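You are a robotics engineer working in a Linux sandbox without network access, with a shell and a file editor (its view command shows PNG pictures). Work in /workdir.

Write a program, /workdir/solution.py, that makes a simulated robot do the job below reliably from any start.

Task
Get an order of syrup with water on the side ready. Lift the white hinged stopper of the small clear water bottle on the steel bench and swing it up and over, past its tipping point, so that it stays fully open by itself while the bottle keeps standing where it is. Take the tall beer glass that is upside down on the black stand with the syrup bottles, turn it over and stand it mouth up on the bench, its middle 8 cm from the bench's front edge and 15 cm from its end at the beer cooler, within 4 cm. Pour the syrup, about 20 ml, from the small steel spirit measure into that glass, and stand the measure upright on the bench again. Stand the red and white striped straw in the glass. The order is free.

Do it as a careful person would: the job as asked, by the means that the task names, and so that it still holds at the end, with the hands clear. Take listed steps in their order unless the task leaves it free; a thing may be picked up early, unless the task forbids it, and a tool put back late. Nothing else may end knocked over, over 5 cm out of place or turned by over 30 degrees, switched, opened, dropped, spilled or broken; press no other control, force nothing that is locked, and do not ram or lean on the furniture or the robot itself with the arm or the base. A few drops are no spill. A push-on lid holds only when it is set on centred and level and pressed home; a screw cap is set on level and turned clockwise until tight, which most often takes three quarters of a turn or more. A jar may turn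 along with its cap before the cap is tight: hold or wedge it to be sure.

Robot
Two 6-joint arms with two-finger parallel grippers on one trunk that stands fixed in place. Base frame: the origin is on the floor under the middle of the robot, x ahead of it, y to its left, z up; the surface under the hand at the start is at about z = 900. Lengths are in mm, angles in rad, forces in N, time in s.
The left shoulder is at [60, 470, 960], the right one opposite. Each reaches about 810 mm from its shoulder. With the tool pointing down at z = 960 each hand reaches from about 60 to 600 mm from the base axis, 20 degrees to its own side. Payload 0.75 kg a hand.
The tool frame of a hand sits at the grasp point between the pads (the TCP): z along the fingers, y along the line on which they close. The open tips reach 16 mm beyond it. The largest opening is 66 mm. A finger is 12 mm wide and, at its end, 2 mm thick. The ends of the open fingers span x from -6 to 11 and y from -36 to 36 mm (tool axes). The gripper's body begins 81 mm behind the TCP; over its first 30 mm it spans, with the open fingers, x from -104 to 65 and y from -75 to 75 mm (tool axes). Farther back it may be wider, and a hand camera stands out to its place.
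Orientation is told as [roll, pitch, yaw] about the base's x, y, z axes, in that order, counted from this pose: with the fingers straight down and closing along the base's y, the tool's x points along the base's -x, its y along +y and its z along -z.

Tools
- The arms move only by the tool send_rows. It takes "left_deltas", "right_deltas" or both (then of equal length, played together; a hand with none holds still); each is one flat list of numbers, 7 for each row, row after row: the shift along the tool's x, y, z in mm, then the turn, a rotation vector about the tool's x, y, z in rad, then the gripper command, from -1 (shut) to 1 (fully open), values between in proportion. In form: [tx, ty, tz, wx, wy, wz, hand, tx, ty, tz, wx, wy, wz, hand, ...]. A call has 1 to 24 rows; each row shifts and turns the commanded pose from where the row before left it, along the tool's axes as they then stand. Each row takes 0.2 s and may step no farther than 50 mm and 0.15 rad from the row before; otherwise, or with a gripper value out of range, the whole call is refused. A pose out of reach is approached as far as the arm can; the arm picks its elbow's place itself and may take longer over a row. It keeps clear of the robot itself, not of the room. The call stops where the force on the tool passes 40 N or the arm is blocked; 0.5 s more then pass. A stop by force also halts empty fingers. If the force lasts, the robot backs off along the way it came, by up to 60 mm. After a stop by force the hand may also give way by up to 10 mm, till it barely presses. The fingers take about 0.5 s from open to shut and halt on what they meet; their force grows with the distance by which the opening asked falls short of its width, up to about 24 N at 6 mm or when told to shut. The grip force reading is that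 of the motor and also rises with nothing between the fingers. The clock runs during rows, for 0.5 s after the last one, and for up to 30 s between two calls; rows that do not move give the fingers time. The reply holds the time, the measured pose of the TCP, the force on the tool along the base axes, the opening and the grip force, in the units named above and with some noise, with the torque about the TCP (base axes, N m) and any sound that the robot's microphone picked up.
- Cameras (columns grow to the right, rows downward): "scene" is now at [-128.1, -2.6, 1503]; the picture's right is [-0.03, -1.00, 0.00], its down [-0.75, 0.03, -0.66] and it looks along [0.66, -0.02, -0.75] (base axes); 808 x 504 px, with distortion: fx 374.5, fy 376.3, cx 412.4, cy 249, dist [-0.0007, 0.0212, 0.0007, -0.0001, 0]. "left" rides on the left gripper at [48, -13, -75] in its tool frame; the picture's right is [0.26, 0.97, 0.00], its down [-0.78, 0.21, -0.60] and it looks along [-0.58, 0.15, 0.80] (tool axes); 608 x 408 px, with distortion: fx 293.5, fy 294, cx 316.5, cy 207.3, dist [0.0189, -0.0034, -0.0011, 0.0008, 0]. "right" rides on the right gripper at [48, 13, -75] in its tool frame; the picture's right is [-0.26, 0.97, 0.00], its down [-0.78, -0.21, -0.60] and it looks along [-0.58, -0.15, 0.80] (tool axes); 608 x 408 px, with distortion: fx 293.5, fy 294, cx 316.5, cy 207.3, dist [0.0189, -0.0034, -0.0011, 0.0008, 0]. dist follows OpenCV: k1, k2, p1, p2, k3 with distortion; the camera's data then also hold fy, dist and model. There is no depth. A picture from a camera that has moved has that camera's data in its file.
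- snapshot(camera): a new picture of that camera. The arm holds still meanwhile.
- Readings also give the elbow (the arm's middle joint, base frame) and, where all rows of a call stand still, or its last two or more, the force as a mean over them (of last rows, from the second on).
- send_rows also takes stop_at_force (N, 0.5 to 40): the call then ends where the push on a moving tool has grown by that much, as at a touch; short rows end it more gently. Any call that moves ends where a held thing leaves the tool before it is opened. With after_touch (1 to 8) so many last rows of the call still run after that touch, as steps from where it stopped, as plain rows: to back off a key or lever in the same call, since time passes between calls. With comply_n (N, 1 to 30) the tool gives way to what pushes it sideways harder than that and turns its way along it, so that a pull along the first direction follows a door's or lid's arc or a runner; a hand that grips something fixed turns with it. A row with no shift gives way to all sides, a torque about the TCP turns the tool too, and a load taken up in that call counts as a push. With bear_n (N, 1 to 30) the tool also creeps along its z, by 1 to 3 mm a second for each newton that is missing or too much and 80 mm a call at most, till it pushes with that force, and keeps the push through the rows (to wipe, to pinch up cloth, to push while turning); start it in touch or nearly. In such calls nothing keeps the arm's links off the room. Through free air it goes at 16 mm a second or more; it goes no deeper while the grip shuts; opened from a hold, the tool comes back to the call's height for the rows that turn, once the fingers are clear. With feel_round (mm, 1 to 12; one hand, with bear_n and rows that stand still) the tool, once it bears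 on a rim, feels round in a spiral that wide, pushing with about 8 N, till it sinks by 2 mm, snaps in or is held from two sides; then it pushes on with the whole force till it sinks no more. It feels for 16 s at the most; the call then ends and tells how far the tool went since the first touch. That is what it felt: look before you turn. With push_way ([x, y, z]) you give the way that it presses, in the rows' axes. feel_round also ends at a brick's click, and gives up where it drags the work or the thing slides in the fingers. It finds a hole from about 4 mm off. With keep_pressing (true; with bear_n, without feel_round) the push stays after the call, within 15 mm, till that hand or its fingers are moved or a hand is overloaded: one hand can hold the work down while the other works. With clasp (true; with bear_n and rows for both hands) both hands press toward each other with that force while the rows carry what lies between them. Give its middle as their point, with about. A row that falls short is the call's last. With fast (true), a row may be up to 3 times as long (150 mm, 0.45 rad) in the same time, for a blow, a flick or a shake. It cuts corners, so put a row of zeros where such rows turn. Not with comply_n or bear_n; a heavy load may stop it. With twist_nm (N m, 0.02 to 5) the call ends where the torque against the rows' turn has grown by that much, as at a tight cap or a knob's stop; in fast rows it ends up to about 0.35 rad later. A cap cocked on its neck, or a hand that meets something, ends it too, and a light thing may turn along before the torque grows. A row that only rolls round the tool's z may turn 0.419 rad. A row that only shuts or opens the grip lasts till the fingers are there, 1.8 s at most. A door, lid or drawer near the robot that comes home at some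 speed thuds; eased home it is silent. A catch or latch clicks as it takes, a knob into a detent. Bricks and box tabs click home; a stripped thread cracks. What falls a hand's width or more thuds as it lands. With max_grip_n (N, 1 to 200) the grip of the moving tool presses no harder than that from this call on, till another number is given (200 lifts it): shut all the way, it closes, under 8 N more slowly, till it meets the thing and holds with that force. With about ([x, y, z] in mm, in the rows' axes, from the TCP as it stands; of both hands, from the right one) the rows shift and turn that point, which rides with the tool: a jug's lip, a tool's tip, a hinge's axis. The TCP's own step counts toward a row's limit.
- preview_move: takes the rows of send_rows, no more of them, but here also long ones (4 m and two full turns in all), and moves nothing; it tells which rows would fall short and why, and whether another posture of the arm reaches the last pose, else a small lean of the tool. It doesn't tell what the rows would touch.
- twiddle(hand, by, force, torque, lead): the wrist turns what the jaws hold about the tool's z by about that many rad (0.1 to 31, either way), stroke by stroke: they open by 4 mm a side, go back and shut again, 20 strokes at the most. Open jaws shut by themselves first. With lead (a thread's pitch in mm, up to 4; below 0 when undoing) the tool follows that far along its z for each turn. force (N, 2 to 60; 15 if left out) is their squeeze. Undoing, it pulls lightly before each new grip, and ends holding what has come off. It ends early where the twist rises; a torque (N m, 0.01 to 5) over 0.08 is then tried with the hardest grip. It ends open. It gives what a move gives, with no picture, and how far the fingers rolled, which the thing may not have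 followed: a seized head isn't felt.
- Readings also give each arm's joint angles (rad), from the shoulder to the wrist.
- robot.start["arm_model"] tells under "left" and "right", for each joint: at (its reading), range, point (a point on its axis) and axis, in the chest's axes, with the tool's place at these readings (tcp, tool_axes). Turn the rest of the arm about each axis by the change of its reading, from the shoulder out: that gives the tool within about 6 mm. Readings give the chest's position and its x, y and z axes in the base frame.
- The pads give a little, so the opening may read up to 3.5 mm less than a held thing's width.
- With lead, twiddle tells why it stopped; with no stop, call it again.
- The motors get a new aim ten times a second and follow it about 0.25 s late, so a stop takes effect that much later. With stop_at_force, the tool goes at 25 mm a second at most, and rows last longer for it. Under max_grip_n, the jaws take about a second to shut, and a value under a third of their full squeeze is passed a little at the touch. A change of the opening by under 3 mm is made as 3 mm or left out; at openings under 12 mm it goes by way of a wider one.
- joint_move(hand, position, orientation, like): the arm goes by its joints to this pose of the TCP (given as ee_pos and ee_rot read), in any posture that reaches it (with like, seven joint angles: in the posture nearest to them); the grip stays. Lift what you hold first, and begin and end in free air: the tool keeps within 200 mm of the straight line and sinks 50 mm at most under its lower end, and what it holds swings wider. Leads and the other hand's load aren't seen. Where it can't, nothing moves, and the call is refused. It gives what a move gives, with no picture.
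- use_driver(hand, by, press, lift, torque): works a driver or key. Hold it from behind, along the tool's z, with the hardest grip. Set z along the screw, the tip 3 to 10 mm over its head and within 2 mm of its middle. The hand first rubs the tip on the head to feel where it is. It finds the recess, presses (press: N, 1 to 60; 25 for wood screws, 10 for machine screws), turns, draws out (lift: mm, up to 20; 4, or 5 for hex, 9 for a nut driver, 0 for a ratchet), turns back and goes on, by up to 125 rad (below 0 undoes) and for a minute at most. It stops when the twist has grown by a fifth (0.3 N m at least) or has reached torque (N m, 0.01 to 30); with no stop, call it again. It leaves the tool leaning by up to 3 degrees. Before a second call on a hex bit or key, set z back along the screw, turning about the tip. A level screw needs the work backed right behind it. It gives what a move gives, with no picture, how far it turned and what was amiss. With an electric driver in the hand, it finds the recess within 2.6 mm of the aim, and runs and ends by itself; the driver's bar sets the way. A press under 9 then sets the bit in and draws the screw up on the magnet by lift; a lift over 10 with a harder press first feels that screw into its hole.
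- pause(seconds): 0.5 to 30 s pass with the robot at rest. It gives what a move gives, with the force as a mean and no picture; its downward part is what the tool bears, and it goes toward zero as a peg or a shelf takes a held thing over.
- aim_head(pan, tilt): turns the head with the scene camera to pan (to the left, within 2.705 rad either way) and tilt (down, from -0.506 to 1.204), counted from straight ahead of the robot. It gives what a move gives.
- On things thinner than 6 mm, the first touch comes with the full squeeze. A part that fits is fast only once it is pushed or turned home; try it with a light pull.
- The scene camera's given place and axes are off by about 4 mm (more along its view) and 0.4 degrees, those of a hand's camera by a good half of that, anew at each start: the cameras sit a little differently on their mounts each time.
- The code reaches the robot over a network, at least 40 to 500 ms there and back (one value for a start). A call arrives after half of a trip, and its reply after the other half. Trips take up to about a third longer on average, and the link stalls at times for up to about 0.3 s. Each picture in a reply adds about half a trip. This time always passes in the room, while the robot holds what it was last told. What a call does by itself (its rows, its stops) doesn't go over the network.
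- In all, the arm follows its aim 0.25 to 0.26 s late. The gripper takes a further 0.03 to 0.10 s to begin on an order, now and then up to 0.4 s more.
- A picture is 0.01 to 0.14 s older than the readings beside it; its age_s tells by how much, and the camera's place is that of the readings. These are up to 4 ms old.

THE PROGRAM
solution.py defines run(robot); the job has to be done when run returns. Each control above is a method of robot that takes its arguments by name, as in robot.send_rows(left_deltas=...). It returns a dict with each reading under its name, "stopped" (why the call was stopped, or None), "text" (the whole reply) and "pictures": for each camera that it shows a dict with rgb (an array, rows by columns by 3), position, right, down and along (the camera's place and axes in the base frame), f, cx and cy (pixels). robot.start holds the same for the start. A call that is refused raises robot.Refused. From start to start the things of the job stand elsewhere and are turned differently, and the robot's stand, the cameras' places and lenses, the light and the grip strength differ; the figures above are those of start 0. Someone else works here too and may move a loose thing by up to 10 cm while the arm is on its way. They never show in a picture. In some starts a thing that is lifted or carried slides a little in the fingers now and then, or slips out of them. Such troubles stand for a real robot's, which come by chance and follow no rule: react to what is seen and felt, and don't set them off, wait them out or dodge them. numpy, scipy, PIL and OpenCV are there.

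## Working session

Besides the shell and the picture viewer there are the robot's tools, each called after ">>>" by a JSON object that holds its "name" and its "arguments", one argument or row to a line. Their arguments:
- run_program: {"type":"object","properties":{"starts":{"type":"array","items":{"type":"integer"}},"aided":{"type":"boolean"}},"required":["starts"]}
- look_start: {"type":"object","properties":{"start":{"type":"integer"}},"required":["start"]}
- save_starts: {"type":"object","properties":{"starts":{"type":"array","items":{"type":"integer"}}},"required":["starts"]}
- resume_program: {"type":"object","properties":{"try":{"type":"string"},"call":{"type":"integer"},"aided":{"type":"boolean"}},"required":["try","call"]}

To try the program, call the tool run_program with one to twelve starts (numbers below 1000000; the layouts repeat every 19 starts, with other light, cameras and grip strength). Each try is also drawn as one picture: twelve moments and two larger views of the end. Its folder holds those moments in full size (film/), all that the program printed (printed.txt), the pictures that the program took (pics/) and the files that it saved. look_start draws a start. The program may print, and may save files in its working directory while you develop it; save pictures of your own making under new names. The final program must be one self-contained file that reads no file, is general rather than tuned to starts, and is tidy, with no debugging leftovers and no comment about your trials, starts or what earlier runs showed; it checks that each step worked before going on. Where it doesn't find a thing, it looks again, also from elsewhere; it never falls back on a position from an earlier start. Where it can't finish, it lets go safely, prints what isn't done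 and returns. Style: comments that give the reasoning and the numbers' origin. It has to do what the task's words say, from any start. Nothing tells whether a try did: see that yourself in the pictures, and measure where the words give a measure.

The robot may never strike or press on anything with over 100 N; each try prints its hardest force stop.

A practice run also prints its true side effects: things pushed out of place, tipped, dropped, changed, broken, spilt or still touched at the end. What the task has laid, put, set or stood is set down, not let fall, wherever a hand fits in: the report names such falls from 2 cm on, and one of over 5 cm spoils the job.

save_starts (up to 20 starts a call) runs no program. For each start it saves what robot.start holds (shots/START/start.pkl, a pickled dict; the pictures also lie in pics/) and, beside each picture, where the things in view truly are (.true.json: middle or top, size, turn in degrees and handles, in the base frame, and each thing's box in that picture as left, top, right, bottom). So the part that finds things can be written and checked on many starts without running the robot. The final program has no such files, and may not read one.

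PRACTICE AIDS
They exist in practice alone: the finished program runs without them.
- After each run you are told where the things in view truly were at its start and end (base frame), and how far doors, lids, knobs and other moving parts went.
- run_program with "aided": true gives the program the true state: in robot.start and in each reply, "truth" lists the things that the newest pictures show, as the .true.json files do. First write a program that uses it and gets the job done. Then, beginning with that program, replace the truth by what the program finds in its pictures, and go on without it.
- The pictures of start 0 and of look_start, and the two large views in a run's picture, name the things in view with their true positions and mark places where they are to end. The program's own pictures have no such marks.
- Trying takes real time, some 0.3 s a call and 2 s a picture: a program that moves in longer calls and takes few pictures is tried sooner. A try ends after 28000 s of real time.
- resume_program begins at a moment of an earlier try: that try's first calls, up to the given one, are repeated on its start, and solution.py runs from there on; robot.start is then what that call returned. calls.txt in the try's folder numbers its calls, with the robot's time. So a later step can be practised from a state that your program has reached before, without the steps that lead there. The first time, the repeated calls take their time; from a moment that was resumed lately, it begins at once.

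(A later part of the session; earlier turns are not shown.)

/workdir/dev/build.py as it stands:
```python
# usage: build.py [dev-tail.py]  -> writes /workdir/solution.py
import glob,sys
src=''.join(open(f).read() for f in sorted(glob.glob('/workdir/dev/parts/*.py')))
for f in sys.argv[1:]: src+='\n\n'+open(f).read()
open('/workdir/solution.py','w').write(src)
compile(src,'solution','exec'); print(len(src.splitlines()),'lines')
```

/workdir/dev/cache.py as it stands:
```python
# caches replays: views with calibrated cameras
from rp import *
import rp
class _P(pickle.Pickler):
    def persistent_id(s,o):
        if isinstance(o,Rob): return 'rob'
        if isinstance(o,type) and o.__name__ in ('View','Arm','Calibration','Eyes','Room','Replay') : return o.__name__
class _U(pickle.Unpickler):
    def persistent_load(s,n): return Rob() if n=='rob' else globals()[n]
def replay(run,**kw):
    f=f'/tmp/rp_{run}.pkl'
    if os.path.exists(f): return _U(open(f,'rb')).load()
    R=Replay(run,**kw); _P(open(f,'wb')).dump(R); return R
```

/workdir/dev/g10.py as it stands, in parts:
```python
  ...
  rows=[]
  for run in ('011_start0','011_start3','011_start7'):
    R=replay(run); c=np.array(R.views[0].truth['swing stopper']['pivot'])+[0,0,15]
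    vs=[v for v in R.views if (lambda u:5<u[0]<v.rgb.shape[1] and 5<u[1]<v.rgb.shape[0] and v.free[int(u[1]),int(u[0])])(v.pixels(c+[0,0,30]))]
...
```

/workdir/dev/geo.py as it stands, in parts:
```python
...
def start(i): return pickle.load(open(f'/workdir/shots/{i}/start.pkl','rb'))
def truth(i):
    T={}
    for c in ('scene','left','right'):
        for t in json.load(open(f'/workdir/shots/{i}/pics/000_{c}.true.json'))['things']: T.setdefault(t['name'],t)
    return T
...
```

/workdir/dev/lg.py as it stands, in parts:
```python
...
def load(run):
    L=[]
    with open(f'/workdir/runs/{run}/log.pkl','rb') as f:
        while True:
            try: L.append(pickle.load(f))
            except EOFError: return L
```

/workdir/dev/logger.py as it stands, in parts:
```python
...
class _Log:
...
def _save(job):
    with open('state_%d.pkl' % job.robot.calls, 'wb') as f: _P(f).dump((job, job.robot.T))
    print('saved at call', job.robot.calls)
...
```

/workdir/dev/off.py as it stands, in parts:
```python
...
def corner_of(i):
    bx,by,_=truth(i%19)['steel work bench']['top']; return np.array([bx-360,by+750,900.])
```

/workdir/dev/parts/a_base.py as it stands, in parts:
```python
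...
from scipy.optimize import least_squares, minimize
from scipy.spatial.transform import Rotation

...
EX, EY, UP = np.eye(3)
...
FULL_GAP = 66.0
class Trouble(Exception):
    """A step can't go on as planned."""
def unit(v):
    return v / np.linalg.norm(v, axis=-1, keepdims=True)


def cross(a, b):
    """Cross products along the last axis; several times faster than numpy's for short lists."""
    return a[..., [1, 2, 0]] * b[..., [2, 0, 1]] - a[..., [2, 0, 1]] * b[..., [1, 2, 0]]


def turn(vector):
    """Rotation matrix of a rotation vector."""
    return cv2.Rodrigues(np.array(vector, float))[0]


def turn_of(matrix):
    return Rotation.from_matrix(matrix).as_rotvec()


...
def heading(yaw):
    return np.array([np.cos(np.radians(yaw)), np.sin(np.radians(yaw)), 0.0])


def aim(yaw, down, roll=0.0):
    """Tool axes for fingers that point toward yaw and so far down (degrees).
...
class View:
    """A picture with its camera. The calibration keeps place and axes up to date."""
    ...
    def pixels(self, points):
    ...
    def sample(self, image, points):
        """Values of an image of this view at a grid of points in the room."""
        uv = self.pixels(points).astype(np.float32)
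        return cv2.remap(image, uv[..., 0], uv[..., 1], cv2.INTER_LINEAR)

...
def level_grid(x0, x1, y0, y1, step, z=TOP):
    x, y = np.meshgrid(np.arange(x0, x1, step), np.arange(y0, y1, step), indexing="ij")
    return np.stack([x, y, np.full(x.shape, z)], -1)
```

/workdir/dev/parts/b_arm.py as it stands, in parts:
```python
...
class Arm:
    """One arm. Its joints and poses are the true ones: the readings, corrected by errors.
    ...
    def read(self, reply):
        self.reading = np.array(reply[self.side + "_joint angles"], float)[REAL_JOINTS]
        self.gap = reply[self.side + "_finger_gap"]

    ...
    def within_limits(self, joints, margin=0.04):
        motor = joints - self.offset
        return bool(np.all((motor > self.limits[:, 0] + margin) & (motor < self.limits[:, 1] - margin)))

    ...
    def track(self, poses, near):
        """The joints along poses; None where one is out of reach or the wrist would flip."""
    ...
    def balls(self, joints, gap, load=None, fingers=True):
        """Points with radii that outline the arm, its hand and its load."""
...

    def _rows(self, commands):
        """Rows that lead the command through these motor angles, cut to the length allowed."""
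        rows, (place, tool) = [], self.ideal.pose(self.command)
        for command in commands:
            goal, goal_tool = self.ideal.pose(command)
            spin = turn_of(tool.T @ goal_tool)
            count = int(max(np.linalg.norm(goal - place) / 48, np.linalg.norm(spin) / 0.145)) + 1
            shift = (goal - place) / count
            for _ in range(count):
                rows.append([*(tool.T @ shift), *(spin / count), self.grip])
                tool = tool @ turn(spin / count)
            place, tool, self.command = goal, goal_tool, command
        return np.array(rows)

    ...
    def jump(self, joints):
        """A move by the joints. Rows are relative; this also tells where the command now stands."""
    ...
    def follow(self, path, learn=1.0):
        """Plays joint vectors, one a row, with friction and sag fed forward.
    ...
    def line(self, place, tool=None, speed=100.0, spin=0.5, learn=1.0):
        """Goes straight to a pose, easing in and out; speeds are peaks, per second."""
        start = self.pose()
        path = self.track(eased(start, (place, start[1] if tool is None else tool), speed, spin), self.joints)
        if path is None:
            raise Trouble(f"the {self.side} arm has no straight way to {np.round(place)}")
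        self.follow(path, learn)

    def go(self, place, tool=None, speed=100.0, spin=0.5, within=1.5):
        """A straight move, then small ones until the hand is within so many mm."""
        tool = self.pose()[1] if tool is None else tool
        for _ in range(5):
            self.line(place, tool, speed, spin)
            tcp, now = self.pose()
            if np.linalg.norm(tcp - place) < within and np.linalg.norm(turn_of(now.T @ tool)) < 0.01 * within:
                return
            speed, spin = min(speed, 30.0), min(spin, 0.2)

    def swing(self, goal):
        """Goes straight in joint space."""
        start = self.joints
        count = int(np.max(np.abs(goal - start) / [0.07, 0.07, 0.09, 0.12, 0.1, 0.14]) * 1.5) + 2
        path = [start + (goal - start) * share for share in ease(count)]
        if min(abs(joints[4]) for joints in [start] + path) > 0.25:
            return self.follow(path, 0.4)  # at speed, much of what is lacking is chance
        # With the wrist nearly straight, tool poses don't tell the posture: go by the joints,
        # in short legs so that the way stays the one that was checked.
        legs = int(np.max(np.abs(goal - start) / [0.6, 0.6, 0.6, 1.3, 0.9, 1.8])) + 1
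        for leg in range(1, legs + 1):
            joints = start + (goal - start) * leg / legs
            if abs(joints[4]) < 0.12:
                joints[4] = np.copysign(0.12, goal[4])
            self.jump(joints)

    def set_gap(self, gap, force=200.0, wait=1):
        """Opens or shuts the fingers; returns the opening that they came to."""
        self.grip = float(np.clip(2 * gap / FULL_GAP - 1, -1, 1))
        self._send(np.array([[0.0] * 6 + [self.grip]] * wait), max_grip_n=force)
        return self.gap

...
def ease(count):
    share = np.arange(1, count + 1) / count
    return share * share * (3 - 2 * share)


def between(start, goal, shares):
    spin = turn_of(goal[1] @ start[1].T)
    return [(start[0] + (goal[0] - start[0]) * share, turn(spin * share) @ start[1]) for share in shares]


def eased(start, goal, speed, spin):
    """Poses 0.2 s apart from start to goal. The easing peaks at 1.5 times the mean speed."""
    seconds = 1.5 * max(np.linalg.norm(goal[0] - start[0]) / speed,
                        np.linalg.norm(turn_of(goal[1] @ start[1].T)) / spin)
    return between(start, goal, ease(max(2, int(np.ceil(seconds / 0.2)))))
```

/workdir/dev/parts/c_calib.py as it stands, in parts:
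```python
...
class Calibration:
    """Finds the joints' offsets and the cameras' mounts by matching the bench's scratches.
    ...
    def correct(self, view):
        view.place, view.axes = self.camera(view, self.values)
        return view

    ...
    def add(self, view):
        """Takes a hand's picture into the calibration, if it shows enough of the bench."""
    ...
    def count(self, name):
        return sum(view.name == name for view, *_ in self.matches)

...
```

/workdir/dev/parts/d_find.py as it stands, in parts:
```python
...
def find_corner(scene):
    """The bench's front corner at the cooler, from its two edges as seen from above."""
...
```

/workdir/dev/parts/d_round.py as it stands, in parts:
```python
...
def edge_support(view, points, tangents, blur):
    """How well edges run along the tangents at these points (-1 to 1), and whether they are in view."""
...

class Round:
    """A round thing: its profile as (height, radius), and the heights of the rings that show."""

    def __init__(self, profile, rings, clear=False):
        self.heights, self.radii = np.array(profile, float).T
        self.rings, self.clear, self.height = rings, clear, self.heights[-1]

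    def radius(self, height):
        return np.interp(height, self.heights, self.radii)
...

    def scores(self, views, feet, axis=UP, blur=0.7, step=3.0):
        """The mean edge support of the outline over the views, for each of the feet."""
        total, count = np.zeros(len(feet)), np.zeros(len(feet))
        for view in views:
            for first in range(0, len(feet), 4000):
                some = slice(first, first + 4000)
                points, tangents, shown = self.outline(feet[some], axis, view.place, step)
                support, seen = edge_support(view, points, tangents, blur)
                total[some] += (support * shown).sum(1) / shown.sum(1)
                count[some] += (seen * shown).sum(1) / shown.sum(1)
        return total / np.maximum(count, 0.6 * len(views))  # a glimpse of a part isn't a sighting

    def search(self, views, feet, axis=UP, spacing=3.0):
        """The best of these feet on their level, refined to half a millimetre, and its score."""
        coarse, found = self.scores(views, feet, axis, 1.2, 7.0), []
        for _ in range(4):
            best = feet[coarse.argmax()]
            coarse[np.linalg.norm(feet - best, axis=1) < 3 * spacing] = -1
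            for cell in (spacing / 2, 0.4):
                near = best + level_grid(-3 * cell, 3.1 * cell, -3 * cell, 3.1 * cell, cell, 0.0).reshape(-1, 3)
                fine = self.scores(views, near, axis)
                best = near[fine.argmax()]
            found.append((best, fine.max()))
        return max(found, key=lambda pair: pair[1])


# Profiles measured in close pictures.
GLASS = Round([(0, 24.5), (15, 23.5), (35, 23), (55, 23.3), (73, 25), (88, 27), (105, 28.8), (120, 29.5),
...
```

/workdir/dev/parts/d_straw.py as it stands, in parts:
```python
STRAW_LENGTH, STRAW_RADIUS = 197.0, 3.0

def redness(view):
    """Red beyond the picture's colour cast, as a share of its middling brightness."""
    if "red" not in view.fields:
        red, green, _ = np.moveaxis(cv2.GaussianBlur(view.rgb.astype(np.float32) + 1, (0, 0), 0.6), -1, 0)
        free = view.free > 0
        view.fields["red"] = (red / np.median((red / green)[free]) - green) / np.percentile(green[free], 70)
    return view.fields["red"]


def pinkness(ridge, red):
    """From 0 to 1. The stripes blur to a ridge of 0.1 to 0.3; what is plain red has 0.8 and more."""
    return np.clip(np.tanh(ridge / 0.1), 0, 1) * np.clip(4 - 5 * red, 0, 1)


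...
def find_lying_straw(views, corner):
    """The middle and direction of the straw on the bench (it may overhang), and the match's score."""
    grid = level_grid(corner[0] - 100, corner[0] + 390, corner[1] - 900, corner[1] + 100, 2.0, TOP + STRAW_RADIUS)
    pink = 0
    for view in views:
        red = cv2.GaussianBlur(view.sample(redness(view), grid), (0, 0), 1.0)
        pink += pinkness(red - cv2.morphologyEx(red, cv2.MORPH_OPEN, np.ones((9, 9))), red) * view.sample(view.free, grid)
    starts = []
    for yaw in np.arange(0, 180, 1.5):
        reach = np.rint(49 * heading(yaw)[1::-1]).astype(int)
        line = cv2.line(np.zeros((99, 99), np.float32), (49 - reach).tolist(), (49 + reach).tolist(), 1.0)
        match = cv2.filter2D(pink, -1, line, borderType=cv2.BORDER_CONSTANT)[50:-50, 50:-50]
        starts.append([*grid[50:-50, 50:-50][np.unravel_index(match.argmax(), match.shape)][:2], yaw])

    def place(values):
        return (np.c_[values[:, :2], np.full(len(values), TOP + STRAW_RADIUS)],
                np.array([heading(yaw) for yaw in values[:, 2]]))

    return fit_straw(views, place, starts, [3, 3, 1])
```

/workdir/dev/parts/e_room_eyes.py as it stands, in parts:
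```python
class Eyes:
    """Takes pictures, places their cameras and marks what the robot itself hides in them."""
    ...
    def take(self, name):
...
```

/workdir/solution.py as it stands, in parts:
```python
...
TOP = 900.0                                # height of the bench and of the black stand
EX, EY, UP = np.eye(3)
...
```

View /workdir/pics/a.png

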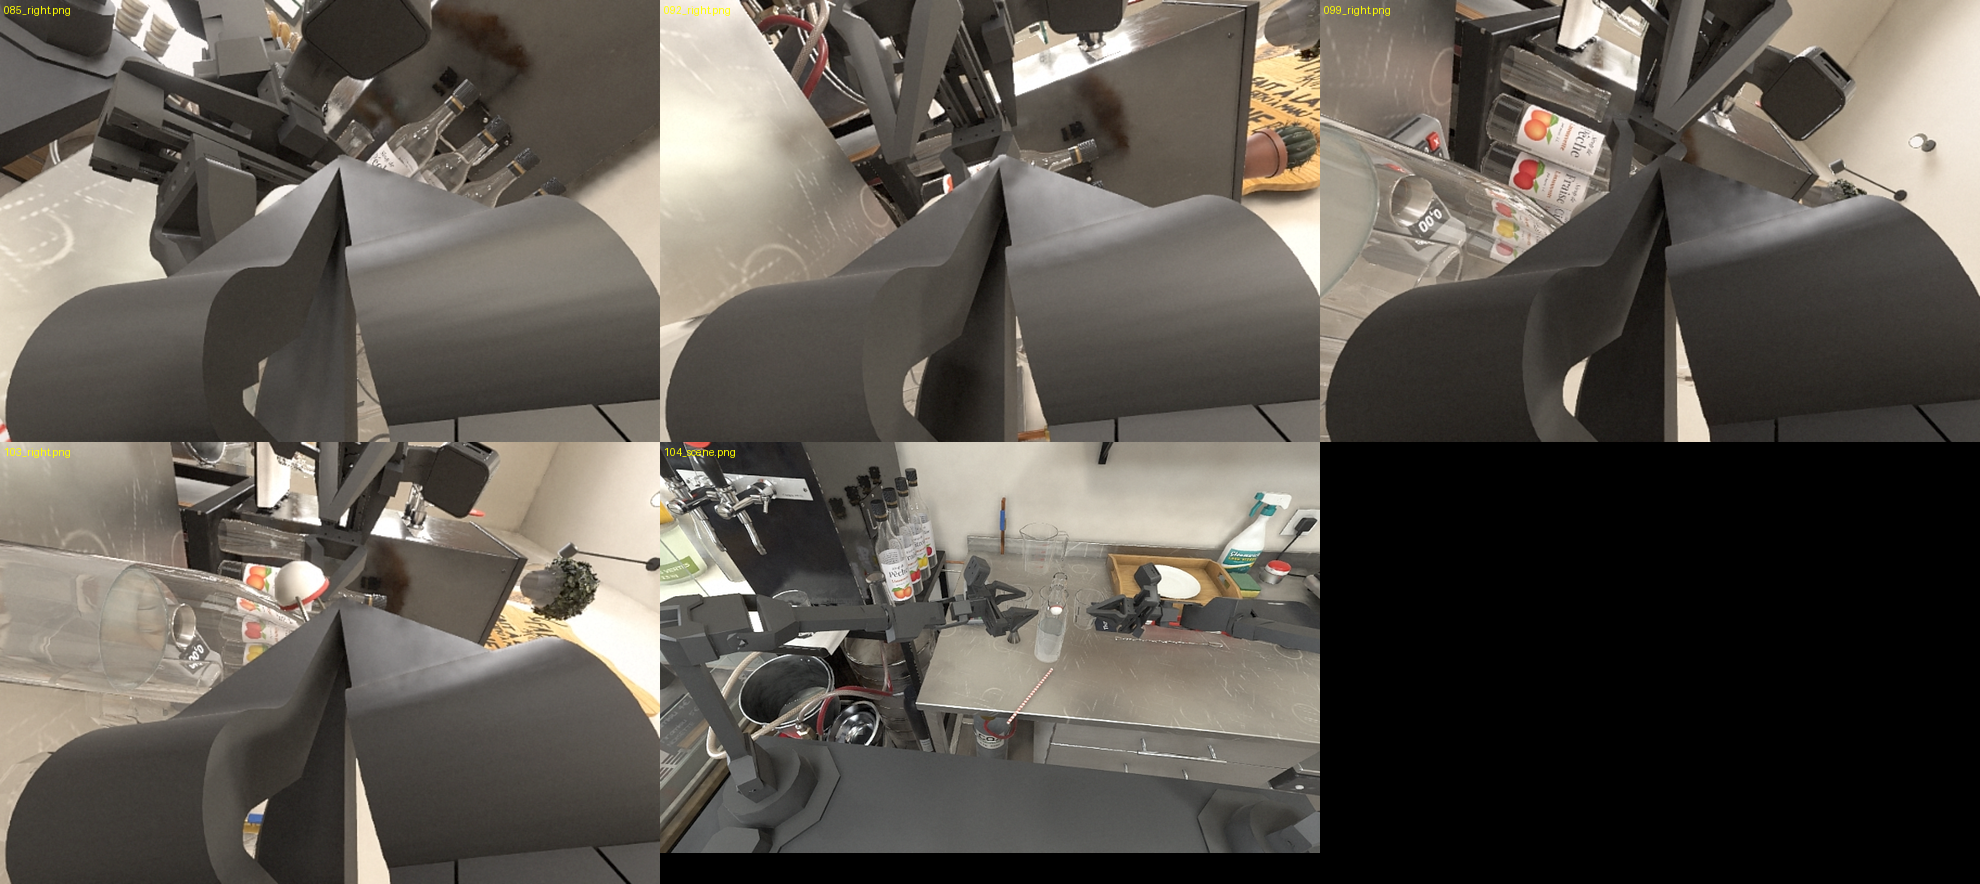

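```bash
cd /workdir/dev; cat > parts/d_stopper.py <<'E'


# The swing stopper, measured in close pictures: the hinge's height over the bench, and the
# distances from the hinge of the dome's centre and of the red seal.
HINGE_HEIGHT, DOME, SEAL, DOME_RADIUS = 209.0, 42.0, 39.3, 13.0
# One half of the shut stopper's wire, from the hinge: toward where it swings, aside, and up.
WIRE = np.array([(0, 20, 33), (0, 22, 0), (14, 18, -14), (30, 0, -24)], float)


def dome_scores(views, hinges, axes):
    """How well a white dome on a red seal shows in the direction of axes from the hinges."""
    angles = np.radians(np.arange(-90, 91, 15))[:, None]
    total = count = 0
    for view in views:
        centres = (hinges + DOME * axes)[:, None]
        sight = unit(centres - view.place)
        aside = unit(cross(sight, axes[:, None]))
        out = np.cos(angles) * cross(aside, sight) + np.sin(angles) * aside
        edge, seen = edge_support(view, centres + DOME_RADIUS * out, cross(sight, out), 0.7)
        lighter = view.sample(view.grey, centres + 10.5 * out) - view.sample(view.grey, centres + 15.5 * out)
        near_side = np.cos(angles) * cross(aside, axes[:, None]) + np.sin(angles) * aside
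        red = view.sample(redness(view), (hinges + SEAL * axes)[:, None] + 13.7 * near_side)
        total += ((edge + np.tanh(lighter / 0.3) + 2 * np.tanh(red / 0.25)) * seen).mean(1) / 4
        count += seen.mean(1)
    return total / np.maximum(count, 0.5 * len(views))


def find_hinge(views, corner):
    """The hinge of the shut stopper, and the match's score."""
    places = level_grid(corner[0] + 20, corner[0] + 380, corner[1] - 750, corner[1] - 20, 3.0, TOP + HINGE_HEIGHT)
    return best_place(lambda hinges, _: dome_scores(views, hinges, UP + 0 * hinges), places.reshape(-1, 3))


def find_swing(views, hinge):
    """The level direction in which the stopper swings: its wire's lever points that way."""
    shares = np.linspace(0.1, 0.9, 9)[:, None, None]
    points = (WIRE[:-1] + shares * np.diff(WIRE, axis=0)).reshape(-1, 3)
    tangents = np.tile(unit(np.diff(WIRE, axis=0)), (9, 1))
    yaws, scores = np.arange(0, 360, 2.0), 0
    for side in (-1, 1):
        frames = np.array([[heading(yaw), side * heading(yaw + 90), UP] for yaw in yaws])
        for view in views:
            scores += edge_support(view, hinge + points @ frames, tangents @ frames, 1.0)[0].mean(1)
    return heading(yaws[uniform_filter1d(scores, 5, mode="wrap").argmax()])


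def swung(swing, angle):
    """The turn of the stopper at an opening angle in degrees."""
    return turn(cross(UP, swing) * np.radians(angle))


def find_opening(views, hinge, swing):
    """The stopper's opening angle, and the match's score."""
    angles = np.arange(-10, 140, 1.0)
    axes = np.array([swung(swing, angle) @ UP for angle in angles])
    scores = np.max([dome_scores(views, hinge + shift * cross(UP, swing) + 0 * axes, axes) for shift in (-2, 0, 2)], 0)
    return angles[scores.argmax()], scores.max()
E
python3 - <<'E'
s=open('/workdir/dev/parts/d_round.py').read()
a=s.index('    def search(self'); b=s.index('# Profiles measured')
s=s[:a]+'''    def find(self, views, feet, axis=UP):
        return best_place(lambda some, rough: self.scores(views, some, axis, *((1.2, 7.0) if rough else (0.7, 3.0))), feet)


'''+s[b:]
s=s.replace("def scores(self, views, feet, axis=UP, blur=0.7, step=3.0):","def scores(self, views, feet, axis, blur, step):")
s=s.replace('''class Round:''','''def best_place(score, places):
    """Of places 3 mm apart on a level, the best by score(places, rough), refined to 0.4 mm."""
    rough, found = score(places, True), []
    for _ in range(4):
        best = places[rough.argmax()]
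        rough[np.linalg.norm(places - best, axis=1) < 9] = -1
        for cell in (1.5, 0.4):
            near = best + level_grid(-3 * cell, 3.1 * cell, -3 * cell, 3.1 * cell, cell, 0.0).reshape(-1, 3)
            fine = score(near, False)
            best = near[fine.argmax()]
        found.append((best, fine.max()))
    return max(found, key=lambda pair: pair[1])


class Round:''')
open('/workdir/dev/parts/d_round.py','w').write(s)
E
cat > g11.py <<'E'
from cache import *
for run in ('011_start0','011_start3','011_start7'):
    R=replay(run); C=corner_of(int(run[9:])); P=np.array(R.views[0].truth['swing stopper']['pivot'])
    for v in R.views: v.fields={}
    for sel in ([0],[0,2,3],list(range(12)),[0,12],[0,12,13,14]):
        vs=[R.views[k] for k in sel]; t=time.time(); h,s=find_hinge(vs,C); dt=time.time()-t
        pl=level_grid(C[0] + 20, C[0] + 380, C[1] - 750, C[1] - 20, 3.0, TOP + HINGE_HEIGHT).reshape(-1,3); pl=pl[np.linalg.norm(pl-h,axis=1)>20]
        s2=best_place(lambda hinges, _: dome_scores(vs, hinges, UP + 0 * hinges), pl)[1]
        w=find_swing(vs,h)
        print(run,len(sel),(h-P)[:2],'%.2f second %.2f t %.1f'%(s,s2,dt),'yaw %.0f'%(np.degrees(np.arctan2(w[1],w[0]))%360),find_opening(vs,h,w))
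for i in range(19):
    v=View('scene',start(i)['pictures']['scene']); C=corner_of(i); h,s=find_hinge([v],C); w=find_swing([v],h)
    print(i,(h-truth(i)['swing stopper']['pivot'])[:2],'%.2f'%s,'yaw %.0f'%(np.degrees(np.arctan2(w[1],w[0]))%360), '%.2f'%find_lying_straw([v],C)[2])
E
python3 g11.py
```

```text
011_start0 1 [ 2.9 -3.1] 0.79 second 0.61 t 0.2 yaw 182 (np.float64(0.0), np.float64(0.792780028731583))
011_start0 3 [ 1.4 -3.5] 0.60 second 0.41 t 0.3 yaw 184 (np.float64(0.0), np.float64(0.6034389857945255))
011_start0 12 [-0.1 -1.6] 0.31 second 0.13 t 1.3 yaw 184 (np.float64(0.0), np.float64(0.3135550441679705))
011_start0 2 [-0.1 -0.9] 0.64 second 0.61 t 0.2 yaw 180 (np.float64(0.0), np.float64(0.6437642123249212))
011_start0 4 [ 1.7 -3.5] 0.65 second 0.31 t 0.4 yaw 180 (np.float64(0.0), np.float64(0.6525832693202009))
011_start3 1 [ 7.  -3.5] 0.79 second 0.65 t 0.1 yaw 188 (np.float64(0.0), np.float64(0.7936983024698004))
011_start3 3 [ 5.9 -3.9] 0.65 second 0.43 t 0.3 yaw 182 (np.float64(0.0), np.float64(0.6510307783040975))
011_start3 12 [ 5.9 -3.9] 0.63 second 0.27 t 1.2 yaw 182 (np.float64(0.0), np.float64(0.634999705375347))
011_start3 2 [ 6.6 -2.7] 0.77 second 0.65 t 0.2 yaw 180 (np.float64(0.0), np.float64(0.7700175325807331))
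011_start3 4 [ 7.  -3.5] 0.76 second 0.32 t 0.5 yaw 178 (np.float64(0.0), np.float64(0.761461182878185))
011_start7 1 [4.4 5.5] 0.76 second 0.62 t 0.1 yaw 196 (np.float64(0.0), np.float64(0.7570891247238282))
011_start7 3 [3.3 5.1] 0.68 second 0.41 t 0.3 yaw 184 (np.float64(0.0), np.float64(0.6799556852109329))
011_start7 12 [3.3 4.8] 0.58 second 0.23 t 1.1 yaw 184 (np.float64(0.0), np.float64(0.5840869233629501))
011_start7 2 [3.6 5.5] 0.77 second 0.62 t 0.2 yaw 180 (np.float64(0.0), np.float64(0.7687869674040313))
011_start7 4 [3.6 5.1] 0.72 second 0.31 t 0.4 yaw 180 (np.float64(0.0), np.float64(0.7170817636164725))
0 [-11.7  -1.3] 0.79 yaw 160 0.93
1 [-6.9  1.4] 0.73 yaw 188 0.89
2 [10.   1.8] 0.76 yaw 170 0.90
3 [5.1 1.4] 0.79 yaw 184 0.88
4 [17.1  0.6] 0.78 yaw 186 0.87
5 [0.3 4.4] 0.81 yaw 180 0.95
6 [15.3  0.6] 0.77 yaw 186 0.85
7 [ 0.6 -5.4] 0.81 yaw 186 0.78
8 [0.2 1.4] 0.76 yaw 182 0.71
9 [7.  5.1] 0.71 yaw 166 0.97
10 [ 2.9 -5. ] 0.72 yaw 186 0.77
11 [-7.3 -0.5] 0.71 yaw 164 0.83
12 [7.7 4. ] 0.76 yaw 184 0.91
13 [ 0.2 -3.1] 0.78 yaw 166 0.75
14 [-1.2 -3.9] 0.76 yaw 186 0.42
15 [12.6  8.5] 0.75 yaw 192 0.84
16 [8.5 4. ] 0.77 yaw 166 0.58
17 [-1.3  0.3] 0.78 yaw 184 0.77
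18 [-5.8  8.5] 0.78 yaw 186 0.91
```

```bash
cd /workdir/dev; cat > g12.py <<'E'
from cache import *
import cache
def variant(wb):
    def f(view):
        if "red" not in view.fields:
            red, green, blue = np.moveaxis(cv2.GaussianBlur(view.rgb.astype(np.float32) + 1, (0, 0), 0.6), -1, 0)
            free = view.free > 0
            r=red / np.median((red / green)[free]) - green; b=blue / np.median((blue / green)[free]) - green
            view.fields["red"] = (r+wb*b) / np.percentile(green[free], 70)
        return view.fields["red"]
    return f
G=find_lying_straw.__globals__
for wb in (0,0.5,1.0):
    G['redness']=variant(wb); out=[]
    for i in range(19):
        v=View('scene',start(i)['pictures']['scene']); C=corner_of(i); m,w,s=find_lying_straw([v],C)
        ok=np.linalg.norm(m-truth(i)['paper straw']['centre'])<20
        uv=v.pixels(np.array(truth(i)['paper straw']['centre'])+np.array([[-110],[110]])*heading(truth(i)['paper straw']['yaw']))
        cv2.line(v.free,uv[0].astype(int).tolist(),uv[1].astype(int).tolist(),0,16)
        out.append('%.2f%s/%.2f'%(s,'' if ok else '!',find_lying_straw([v],C)[2]))
    print(wb,' '.join(out))
E
python3 g12.py
```

```text
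0 0.93/0.58 0.89/0.65 0.90/0.71 0.88/0.70 0.87/0.67 0.95/0.23 0.85/0.59 0.78/0.71 0.71/0.26 0.97/0.29 0.77/0.64 0.83/0.27 0.91/0.35 0.75/0.36 0.42/0.21 0.84/0.21 0.58/0.24 0.77/0.23 0.91/0.36
0.5 0.96/0.26 0.93/0.65 0.94/0.71 0.92/0.70 0.94/0.67 0.97/0.23 0.90/0.60 0.89/0.71 0.78/0.27 0.98/0.30 0.87/0.65 0.89/0.28 0.95/0.27 0.87/0.37 0.64/0.21 0.92/0.22 0.74/0.27 0.88/0.23 0.95/0.37
1.0 0.97/0.28 0.95/0.65 0.96/0.72 0.95/0.70 0.97/0.25 0.98/0.24 0.93/0.61 0.94/0.72 0.83/0.27 0.98/0.30 0.92/0.65 0.93/0.29 0.97/0.36 0.94/0.37 0.80/0.22 0.96/0.23 0.85/0.28 0.94/0.66 0.97/0.38
```

```bash
cd /workdir/dev; python3 - <<'E'
s=open('parts/d_straw.py').read()
a=s.index('def redness'); b=s.index('def pinkness')
s=s[:a]+'''def redness(view):
    """Red and blue beyond green, as a share of the picture's brightness. Warm light doesn't count."""
    if "red" not in view.fields:
        rgb, free = cv2.GaussianBlur(view.rgb.astype(np.float32) + 1, (0, 0), 0.6), view.free > 0
        rgb /= np.median(rgb[free] / rgb[free][:, 1:2], axis=0)  # the colour cast
        view.fields["red"] = rgb @ np.float32([1, -2, 1]) / np.percentile(rgb[free][:, 1], 70).astype(np.float32)
    return view.fields["red"]


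'''+s[b:]
open('parts/d_straw.py','w').write(s)
s=open('parts/d_stopper.py').read()
s=s.replace("np.maximum(count, 0.5 * len(views))","np.maximum(count, 0.6 * min(len(views), 4))")
open('parts/d_stopper.py','w').write(s)
s=open('parts/d_round.py').read()
s=s.replace("np.maximum(count, 0.6 * len(views))","np.maximum(count, 0.6 * min(len(views), 4))")
open('parts/d_round.py','w').write(s)
E
cat > g12.py <<'E'
from cache import *
for i in (1,2,3,6,17):
        v=View('scene',start(i)['pictures']['scene']); C=corner_of(i); m,w,s=find_lying_straw([v],C)
        uv=v.pixels(np.array(truth(i)['paper straw']['centre'])+np.array([[-110],[110]])*heading(truth(i)['paper straw']['yaw']))
        cv2.line(v.free,uv[0].astype(int).tolist(),uv[1].astype(int).tolist(),0,16)
        m,w,s=find_lying_straw([v],C); print(m-C,w,s,v.pixels(m), redness(v).dtype)
E
python3 g12.py
```

```text
[20.23 83.57  3.  ] [0.01 1.   0.  ] 0.6519020199775696 [201.29 390.96] float32
[30.3  86.17  3.  ] [0.03 1.   0.  ] 0.7176136374473572 [195.98 366.96] float32
[11.75 87.6   3.  ] [0.12 0.99 0.  ] 0.7000787258148193 [197.92 307.24] float32
[23.34 99.84  3.  ] [0.04 1.   0.  ] 0.6105677485466003 [274.32 293.7 ] float32
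[21.47 97.91  3.  ] [0.06 1.   0.  ] 0.6599180102348328 [223.4  276.77] float32
```

```bash
cd /workdir/dev; python3 - <<'E'
s=open('parts/d_straw.py').read()
s=s.replace('''        return (np.c_[values[:, :2], np.full(len(values), TOP + STRAW_RADIUS)],
                np.array([heading(yaw) for yaw in values[:, 2]]))''','''        middles = np.clip(values[:, :2], [corner[0], -np.inf], [np.inf, corner[1]])  # or it would have fallen
        return np.c_[middles, np.full(len(values), TOP + STRAW_RADIUS)], np.array([heading(y) for y in values[:, 2]])''')
s=s.replace("corner[1] + 100, 2.0,","corner[1] + 40, 2.0,")
open('parts/d_straw.py','w').write(s)

s=open('parts/b_arm.py').read()
s=s.replace('''    def _rows(self, commands):''','''    def hull(self):
        """A few large balls that cover the arm as it stands."""
        tcp, tool = self.pose()
        hand = np.array([(0, 0, -15, 30 + self.gap / 4), (0, -45, -78, 46), (0, 45, -78, 46), (45, 0, -78, 34),
                         (-85, 0, -115, 40), (-20, 0, -120, 48)])
        return np.vstack([np.c_[tcp + hand[:, :3] @ tool.T, hand[:, 3]], self.balls(self.joints, 0)[-15:]])

    def _rows(self, commands):''')
s=s.replace('''    def go(self, place''','''    def sweep(self, poses, learn=1.0):
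        """Passes through poses that lie 0.2 s apart."""
        path = self.track(poses, self.joints)
        if path is None:
            raise Trouble(f"the {self.side} arm has no way to {np.round(poses[-1][0])}")
        self.follow(path, learn)

    def go(self, place''')
s=s.replace('''        path = self.track(eased(start, (place, start[1] if tool is None else tool), speed, spin), self.joints)
        if path is None:
            raise Trouble(f"the {self.side} arm has no straight way to {np.round(place)}")
        self.follow(path, learn)
''','''        self.sweep(eased(start, (place, start[1] if tool is None else tool), speed, spin), learn)
''')
s=s.replace('''    def swing(self, goal):''','''    def touch_down(self, place, tool, beyond):
        """Lowers the hand to where it should bear on the bench, and on until it stays behind."""
        self.go(place + 14 * UP, tool, 50)
        self.line(place + 7 * UP, tool, 20)  # learns how the joints trail on the way down
        for depth in np.arange(4.0, beyond + 4, 4):
            self.line(place - depth * UP, tool, 15, learn=0)
            lag = self.pose()[0][2] - place[2] + depth
            print('   touch', depth, round(lag, 2), self.pose()[0] - place, self.robot.last[self.side + '_force'])
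            if lag > 3.5:  # in free air it is under 2
                self.line(place + (lag - depth - 1) * UP, tool, 15, learn=0)
                return True
        return False

    def swing(self, goal):''')
open('parts/b_arm.py','w').write(s)
E
cat > parts/e_room.py <<'E'


# --- Keeping clear -------------------------------------------------------------------------

# Space that the arms stay out of, measured in pictures from the bench's front corner at the
# cooler: boxes as (x range, y range, z range), and round things as (x, y, radius, height).
BOXES = {
    "bench": ((0, 720), (-1500, 0), (-900, 0)),
    "stand": ((228, 720), (82, 580), (-900, 0)),
    "hoses": ((-60, 230), (130, 580), (-900, -36)),
    "cooler": ((253, 720), (204, 580), (0, 900)),
    "drip tray": ((82, 255), (220, 490), (20, 78)),
    "taps": ((110, 255), (255, 480), (300, 600)),
    "syrup bottles": ((360, 720), (100, 185), (0, 322)),
    "card reader": ((280, 480), (-150, -55), (0, 62)),
    "back row": ((400, 720), (-1500, -60), (0, 260)),
    "utensils": ((255, 400), (-1500, -480), (0, 35)),
}
POSTS = {
    "syrup bottle": (356, 141, 39, 322),
    "tumbler on the tray": (136, 311, 45, 175),
    "first tumbler": (330, -220, 43, 100),
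    "second tumbler": (330, -320, 43, 100),
    "third tumbler": (330, -420, 43, 100),
}
TRUNK = ((-400, 170), (-700, 700), (0, 840))  # the robot's platform, in the base frame


class Room:
    """Boxes and upright cylinders that the arms keep clear of, as they do of each other."""

    def __init__(self, corner, arms):
        self.arms, self.posts = arms, {}
        self.boxes = {name: np.array(box, float) + corner[:, None] for name, box in BOXES.items()}
        self.boxes["trunk"] = np.array(TRUNK, float)
        for name, (x, y, radius, height) in POSTS.items():
            self.put(name, corner + [x, y, 0], radius, height)

    def put(self, name, place, radius, top, bottom=0.0):
        self.posts[name] = place[:2], radius, TOP + bottom, TOP + top

    def gaps(self, arm, balls, skip=()):
        """Each obstacle's distance from the nearest of an arm's balls."""
        centres, radii, gaps = balls[:, :3], balls[:, 3], {}
        for name, box in self.boxes.items():
            if name not in skip:
                gaps[name] = outside(np.maximum(box[:, 0] - centres, centres - box[:, 1]), radii)
        for name, (place, radius, bottom, top) in self.posts.items():
            if name not in skip:
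                across = np.linalg.norm(centres[:, :2] - place, axis=1) - radius
                gaps[name] = outside(np.c_[across, np.maximum(bottom - centres[:, 2], centres[:, 2] - top)], radii)
        for other in self.arms.values():
            if other is not arm and "other arm" not in skip:
                hull = other.hull()
                gaps["other arm"] = float(np.min(cdist(centres, hull[:, :3]) - hull[:, 3] - radii[:, None]))
        return gaps

    def clearance(self, arm, path, gap, skip=(), **options):
        return min(self.gaps(arm, np.vstack([arm.balls(joints, gap, **options) for joints in path]), skip).values())

    def _is_free(self, arm, start, goal, need):
        count = int(np.max(np.abs(goal - start) / [0.04, 0.04, 0.05, 0.1, 0.08, 0.15])) + 2
        path = start + (goal - start) * np.linspace(0, 1, count)[:, None]
        return all(self.clearance(arm, path[first::4], arm.gap) >= need for first in range(min(4, count)))

    def travel(self, arm, goal):
        """Takes the arm to these joints, by way of one or two other postures if it has to."""
        start, dice = arm.joints, np.random.default_rng(0)
        # 30 mm covers the arm's trailing at speed, where the ends of the way leave that much.
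        need = min(30.0, 0.85 * self.clearance(arm, [start, goal], arm.gap) - 1)
        ways = [[goal]]
        for spread in np.linspace(0.1, 1.0, 500):
            detour = np.array([0, -0.5, -0.3, 0, 0, 0]) * spread  # back and up is where the room is free
            shares = [[0.5], [0.0], [1.0], [0.0, 1.0], [0.2, 0.8]][dice.integers(5)]
            ways.append([start + (goal - start) * share + detour
                         + spread * dice.normal(0, [0.3, 0.3, 0.4, 0.5, 0.5, 0.4]) for share in shares] + [goal])
        for way in ways:
            if all(arm.within_limits(joints, 0.02) and abs(joints[0]) < 2 for joints in way) and all(
                    self._is_free(arm, a, b, need) for a, b in zip([start] + way, way)):
                print('   travel', arm.side, len(way), 'need %.0f' % need)
                for joints in way:
                    arm.swing(joints)
                return
        raise Trouble(f"the {arm.side} arm has no clear way")

    def rate(self, arm, poses, gap, skip=(), near=None, **options):
        """How well the arm passes straight through poses, and its joints on the way.

        The merit is the clearance in mm, up to 30, less something for a nearly straight wrist.
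        Without near, both bends of the wrist are tried.
        """
        dense = poses[:1]
        for start, goal in zip(poses, poses[1:]):
            count = int(max(np.linalg.norm(goal[0] - start[0]) / 20, np.linalg.norm(turn_of(goal[1] @ start[1].T)) / 0.2))
            dense += between(start, goal, np.linspace(0, 1, count + 2)[1:])
        best = -np.inf, None
        for first in arm.postures(*poses[0]) if near is None else [near]:
            path = arm.track(dense, first)
            if path:
                bends = np.array(path)[:, 4]
                merit = min(30.0, self.clearance(arm, path, gap, skip, **options))
                merit -= 40 * max(0.0, 0.4 - np.abs(bends).min()) + 2 * (bends[0] < 0)
                best = max(best, (merit, path), key=lambda pair: pair[0])
        return best


def outside(excess, radii):
    """The least signed distance of balls from a shape, given their excess along its axes."""
    return float(np.min(np.linalg.norm(np.maximum(excess, 0), axis=1) + np.minimum(excess.max(1), 0) - radii))
E
sed -i 's/^from scipy.spatial.transform/from scipy.spatial.distance import cdist\nfrom scipy.spatial.transform/' parts/a_base.py
cat > parts/f_job.py <<'E'


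# --- The job -------------------------------------------------------------------------------

# Poses for calibrating, as (place from the bench's corner, yaw, down, roll): they all show the
# bare front of the bench, and between them every joint swings by a radian or so.
SURVEY = {
    "left": [((-80, -20, 210), -70, 40, -75), ((130, -30, 260), -100, 40, -105), ((100, -110, 200), -100, 40, -15),
             ((0, -150, 220), -50, 75, 60), ((-10, -120, 230), -20, 80, 0), ((-70, -180, 230), -40, 20, 165)],
    "right": [((20, -730, 170), 40, 30, -135), ((130, -560, 260), 100, 20, 105), ((60, -520, 200), 30, 85, 0),
              ((-20, -460, 220), -20, 50, 0), ((-60, -420, 170), 40, 40, -75)],
}
# Where an idle hand waits: off the bench, and out of the scene camera's line of sight.
PARKING = {"left": ((200, 330, 1130), -10, 45, 0), "right": ((280, -440, 1130), 10, 45, 0)}


def around(place, reach):
    return place + level_grid(-reach, reach + 1, -reach, reach + 1, 3.0, 0.0).reshape(-1, 3)


class Job:
    """The arms, the cameras and the room, and where the things were seen last."""

    def __init__(self, robot):
        self.robot = robot
        self.arms = {side: Arm(robot, side) for side in ("left", "right")}
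        self.left, self.right = self.arms["left"], self.arms["right"]
        self.eyes = Eyes(robot, self.arms)
        self.corner = self.room = self.hinge = self.swing = self.measure = self.glass = None

    def survey(self):
        self.robot.aim_head(pan=0.1, tilt=0.8)
        views = [self.eyes.take("scene")]
        self.map_room(views, 15)
        self.eyes.calibration = calibration = Calibration(self.arms, views[0], self.corner)
        for side, arm in self.arms.items():
            arm.jump(arm.joints)
            for place, *angles in SURVEY[side]:
                postures = [j for j in arm.postures(self.corner + place, aim(*angles)) if j[4] > 0.3]
                if postures:
                    self.room.travel(arm, postures[0])
                    views.append(self.eyes.take(side))
                    calibration.add(views[-1])
        self.map_room([calibration.correct(view) for view in views], 0)

    def map_room(self, views, margin):
        self.corner = find_corner(views[0])
        self.room = Room(self.corner, self.arms)
        self.hinge, score = find_hinge(views, self.corner)
        self.swing = find_swing(views, self.hinge)
        self.measure, score2 = MEASURE.find(views, self.bench_places())
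        mouth, score3 = GLASS.find(views[:1], self.stand_places(), -UP)
        self.glass = mouth - GLASS.height * UP
        print('map', self.corner, self.hinge, score, self.swing, self.measure, score2, self.glass, score3)
        self.room.put("bottle", self.hinge, 35 + margin, 165)
        self.room.put("neck", self.hinge, 24 + margin, 266)
        self.room.put("measure", self.measure, 21 + margin, MEASURE.height)
        self.room.put("glass", self.glass, 30 + margin, GLASS.height)

    def bench_places(self):
        return self.corner + level_grid(10, 380, -600, -10, 3.0, 0.0).reshape(-1, 3)

    def stand_places(self):
        return self.corner + level_grid(235, 400, 85, 230, 3.0, GLASS.height).reshape(-1, 3)

    def reach(self, arm, place, tool):
        merit, path = self.room.rate(arm, [(place, tool)], arm.gap)
        if merit < 3:
            raise Trouble(f"the {arm.side} arm can't get to {np.round(place)}")
        self.room.travel(arm, path[0])

    def park(self, arm):
        place, *angles = PARKING[arm.side]
        self.reach(arm, np.array(place, float), aim(*angles))


def pick_best(options, need, what):
    """Of options that begin with their merit, the best without it."""
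    merit, *rest = max(options, key=lambda option: option[0], default=(-np.inf,))
    print('   plan', what, 'merit %.1f' % merit)
    if merit < need:
        raise Trouble(f"there is no clear way to {what}")
    return rest


def yaw_of(way):
    return np.degrees(np.arctan2(way[1], way[0]))


def back(pose, distance):
    """A pose drawn back along its fingers."""
    return pose[0] - distance * pose[1][:, 2], pose[1]


def raised(pose, height):
    return pose[0] + height * UP, pose[1]
E
cat > parts/g_stopper.py <<'E'


# --- The stopper ---------------------------------------------------------------------------

BOTTLE = ("bottle", "neck", "stopper")


def pushing_pose(job, angle, slant):
    """The shut right fingers lie across the back of the dome, which is at this opening angle.

    They come along the hinge from the right, or slanted from the front where the reach is short.
    The TCP is 19 behind the dome's axis (13 for the dome, 6 for the finger) and at its height,
    and the tips reach 10 past its middle.
    """
    frame, tool = swung(job.swing, angle), aim(yaw_of(job.swing) - 90 - slant, 0, 180)
    return job.hinge + frame @ (51 * UP - 19 * job.swing - 6 * tool[:, 2]), frame @ tool


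def holding_pose(job, slant):
    """The left fingers hold the neck 22 under the hinge, clear of the stopper's first 70 degrees."""
    tool = aim(yaw_of(job.swing) + 90 + slant, 5)
    return job.hinge - 22 * UP - 3 * tool[:, 2], tool


def open_stopper(job):
    left, right, room = job.left, job.right, job.room
    options = []
    for slant in (25, 15, 35):
        hold = holding_pose(job, slant)
        merit, path = room.rate(left, [back(hold, 80), hold], FULL_GAP, BOTTLE + ("other arm",))
        options.append((merit - abs(slant - 25) / 5, slant, path))
    hold_slant, hold_path = pick_best(options, 8, "hold the bottle")
    options = []
    for slant in (0, 10, 20, 30):
        poses = [pushing_pose(job, angle, slant) for angle in range(-25, 136, 20)]
        merit, path = room.rate(right, [back(poses[0], 70)] + poses + [back(poses[-1], 70)], 0, BOTTLE + ("other arm",))
        if path:  # a nearly straight elbow trails and sags more
            options.append((merit - slant / 5 - 30 * max(0.0, 0.8 - np.min(path, 0)[2]), slant, path))
    slant, push_path = pick_best(options, 8, "push the stopper")
    print('   slants', hold_slant, slant)

    room.travel(left, hold_path[0])
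    room.travel(right, push_path[0])
    views = [job.eyes.take(name) for name in ("scene", "left", "right")]
    hinge, score = find_hinge(views, job.corner)
    print('   hinge', hinge - job.hinge, score, [round(dome_scores([v], hinge[None], UP[None])[0], 2) for v in views])
    job.hinge = hinge

    hold = holding_pose(job, hold_slant)
    right.set_gap(0)
    left.go(*back(hold, 50))
    left.go(*hold, speed=40)
    gap = left.set_gap(0, 15, 5)
    print('   neck', gap)
    right.go(*back(pushing_pose(job, -25, slant), 40))
    right.line(*pushing_pose(job, -25, slant), 40)
    right.line(*pushing_pose(job, -10, slant), 25)
    right.sweep([pushing_pose(job, angle, slant) for angle in -10 + 65 * ease(24)], learn=0)
    left.set_gap(FULL_GAP, wait=3)
    left.line(*back(hold, 80), 50)
    right.sweep([pushing_pose(job, angle, slant) for angle in 55 + 74 * ease(24)], learn=0)
    right.line(*pushing_pose(job, 112, slant), 25)
    right.line(*back(pushing_pose(job, 112, slant), 80), 60)
    right.set_gap(FULL_GAP, wait=3)
    views = [job.eyes.take(name) for name in ("scene", "left", "right")]
    print('   opening', find_opening(views, job.hinge, job.swing), [find_opening([v], job.hinge, job.swing) for v in views])
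    room.put("stopper", job.hinge + 32 * job.swing, 24, 212, 165)
    job.park(right)
E
cat > parts/h_glass.py <<'E'


# --- The glass -----------------------------------------------------------------------------

GLASS_GOAL = np.array([80.0, -150.0, 0.0])  # from the bench's corner
GLASS_GRIP = 58.0  # from its base: there it is slim and straight, and near its centre of mass


def load_of(shape, foot, axis):
    """Balls that fill a round thing, from its foot and axis in tool axes."""
    heights = np.arange(0, shape.height + 1, shape.height / round(shape.height / 22))
    out = unit(cross(axis, EY))
    rings = [foot + h * axis + shape.radius(h) * (turn(axis * angle) @ out)
             for h in heights for angle in np.arange(8) * np.pi / 4]
    return np.c_[rings, np.zeros(len(rings))]


def stand_glass(job):
    arm, room = job.left, job.room
    # 1. look
    tool = aim(50, 35)
    job.reach(arm, job.glass + 120 * UP - 110 * tool[:, 2], tool)
    views = [job.eyes.take("left")]
    base, score = GLASS.find(views, job.stand_places(), -UP)
    print('   first look', base - GLASS.height * UP - job.glass, score)
    options = []
    for yaw in range(10, 41, 5):
        grasp = base - GLASS_GRIP * UP, aim(yaw, -4)
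        merit, path = room.rate(arm, [back(grasp, 90), grasp, raised(grasp, 20), raised(back(grasp, 110), 20)], 60, ("glass",))
        options.append((merit, grasp[1], path))
    tool, path = pick_best(options, 2, "take the glass")
    room.travel(arm, path[0])
    views.append(job.eyes.take("left"))
    base2, score = GLASS.find(views, around(base, 30), -UP)
    print('   second look', base2 - base, score, GLASS.find(views[1:], around(base, 30), -UP), arm.joints)
    grasp = base2 - GLASS_GRIP * UP, tool
    arm.set_gap(60)
    arm.go(*back(grasp, 55), within=1)
    job.eyes.take("left")
    arm.line(*grasp, 35)
    print('   at grasp', tool.T @ (arm.pose()[0] - grasp[0]))
    gap = arm.set_gap(0, wait=4)
    place, tool = arm.pose()
    foot, axis = tool.T @ (base2 - place) * [1, 0, 1], tool.T @ -UP
    arm.load = load_of(GLASS, foot, axis)
    del room.posts["glass"]
    arm.line(*raised(grasp, 20), 40)
    job.eyes.take("left")
    arm.line(*raised(back(grasp, 110), 25), 80)
    print('   gap', gap, arm.gap, job.robot.T.get('tall beer glass'))
    job.eyes.take("left")
    _save(job)
    # 2. turn over
    over = job.corner + [-10, -30, 170]
    room.travel(arm, room.rate(arm, [(over, aim(10, 0))], arm.gap, near=arm.joints)[1][0])
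    goal = job.corner + GLASS_GOAL
    tool = aim(0, 0, 180)
    tool = turn(cross(tool @ axis, UP)) @ tool
    pose = goal - tool @ foot, tool
    job.reach(arm, over, aim(10, 0, 180))
    job.eyes.take("left"); job.eyes.take("scene")
    job.reach(arm, *raised(pose, 45))
    job.eyes.take("left"); job.eyes.take("scene")
    print('   held', arm.gap, job.robot.T.get('tall beer glass'))
    arm.touch_down(*pose, 25)
    print('   down', arm.gap, job.robot.T.get('tall beer glass'))
    arm.set_gap(FULL_GAP, wait=3)
    arm.load = arm.load[:0]
    arm.line(*back(arm.pose(), 90), 60)
    views = [job.eyes.take("left"), job.eyes.take("scene")]
    job.glass, score = GLASS.find(views, around(goal, 60))
    print('   placed', job.glass - goal, score, [GLASS.find([v], around(goal, 60)) for v in views], job.robot.T.get('tall beer glass'))
    room.put("glass", job.glass, 30, GLASS.height)
E
cat > t3.py <<'E'
def run(robot):
    robot = _Log(robot)
    job = Job(robot); job.survey(); _save(job)
    robot.tag = 'stopper'; open_stopper(job); print(robot.T['swing stopper']); _save(job)
    robot.tag = 'glass'; stand_glass(job); _save(job)
E
python3 build.py logger.py t3.py
```

```text
1207 lines
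```

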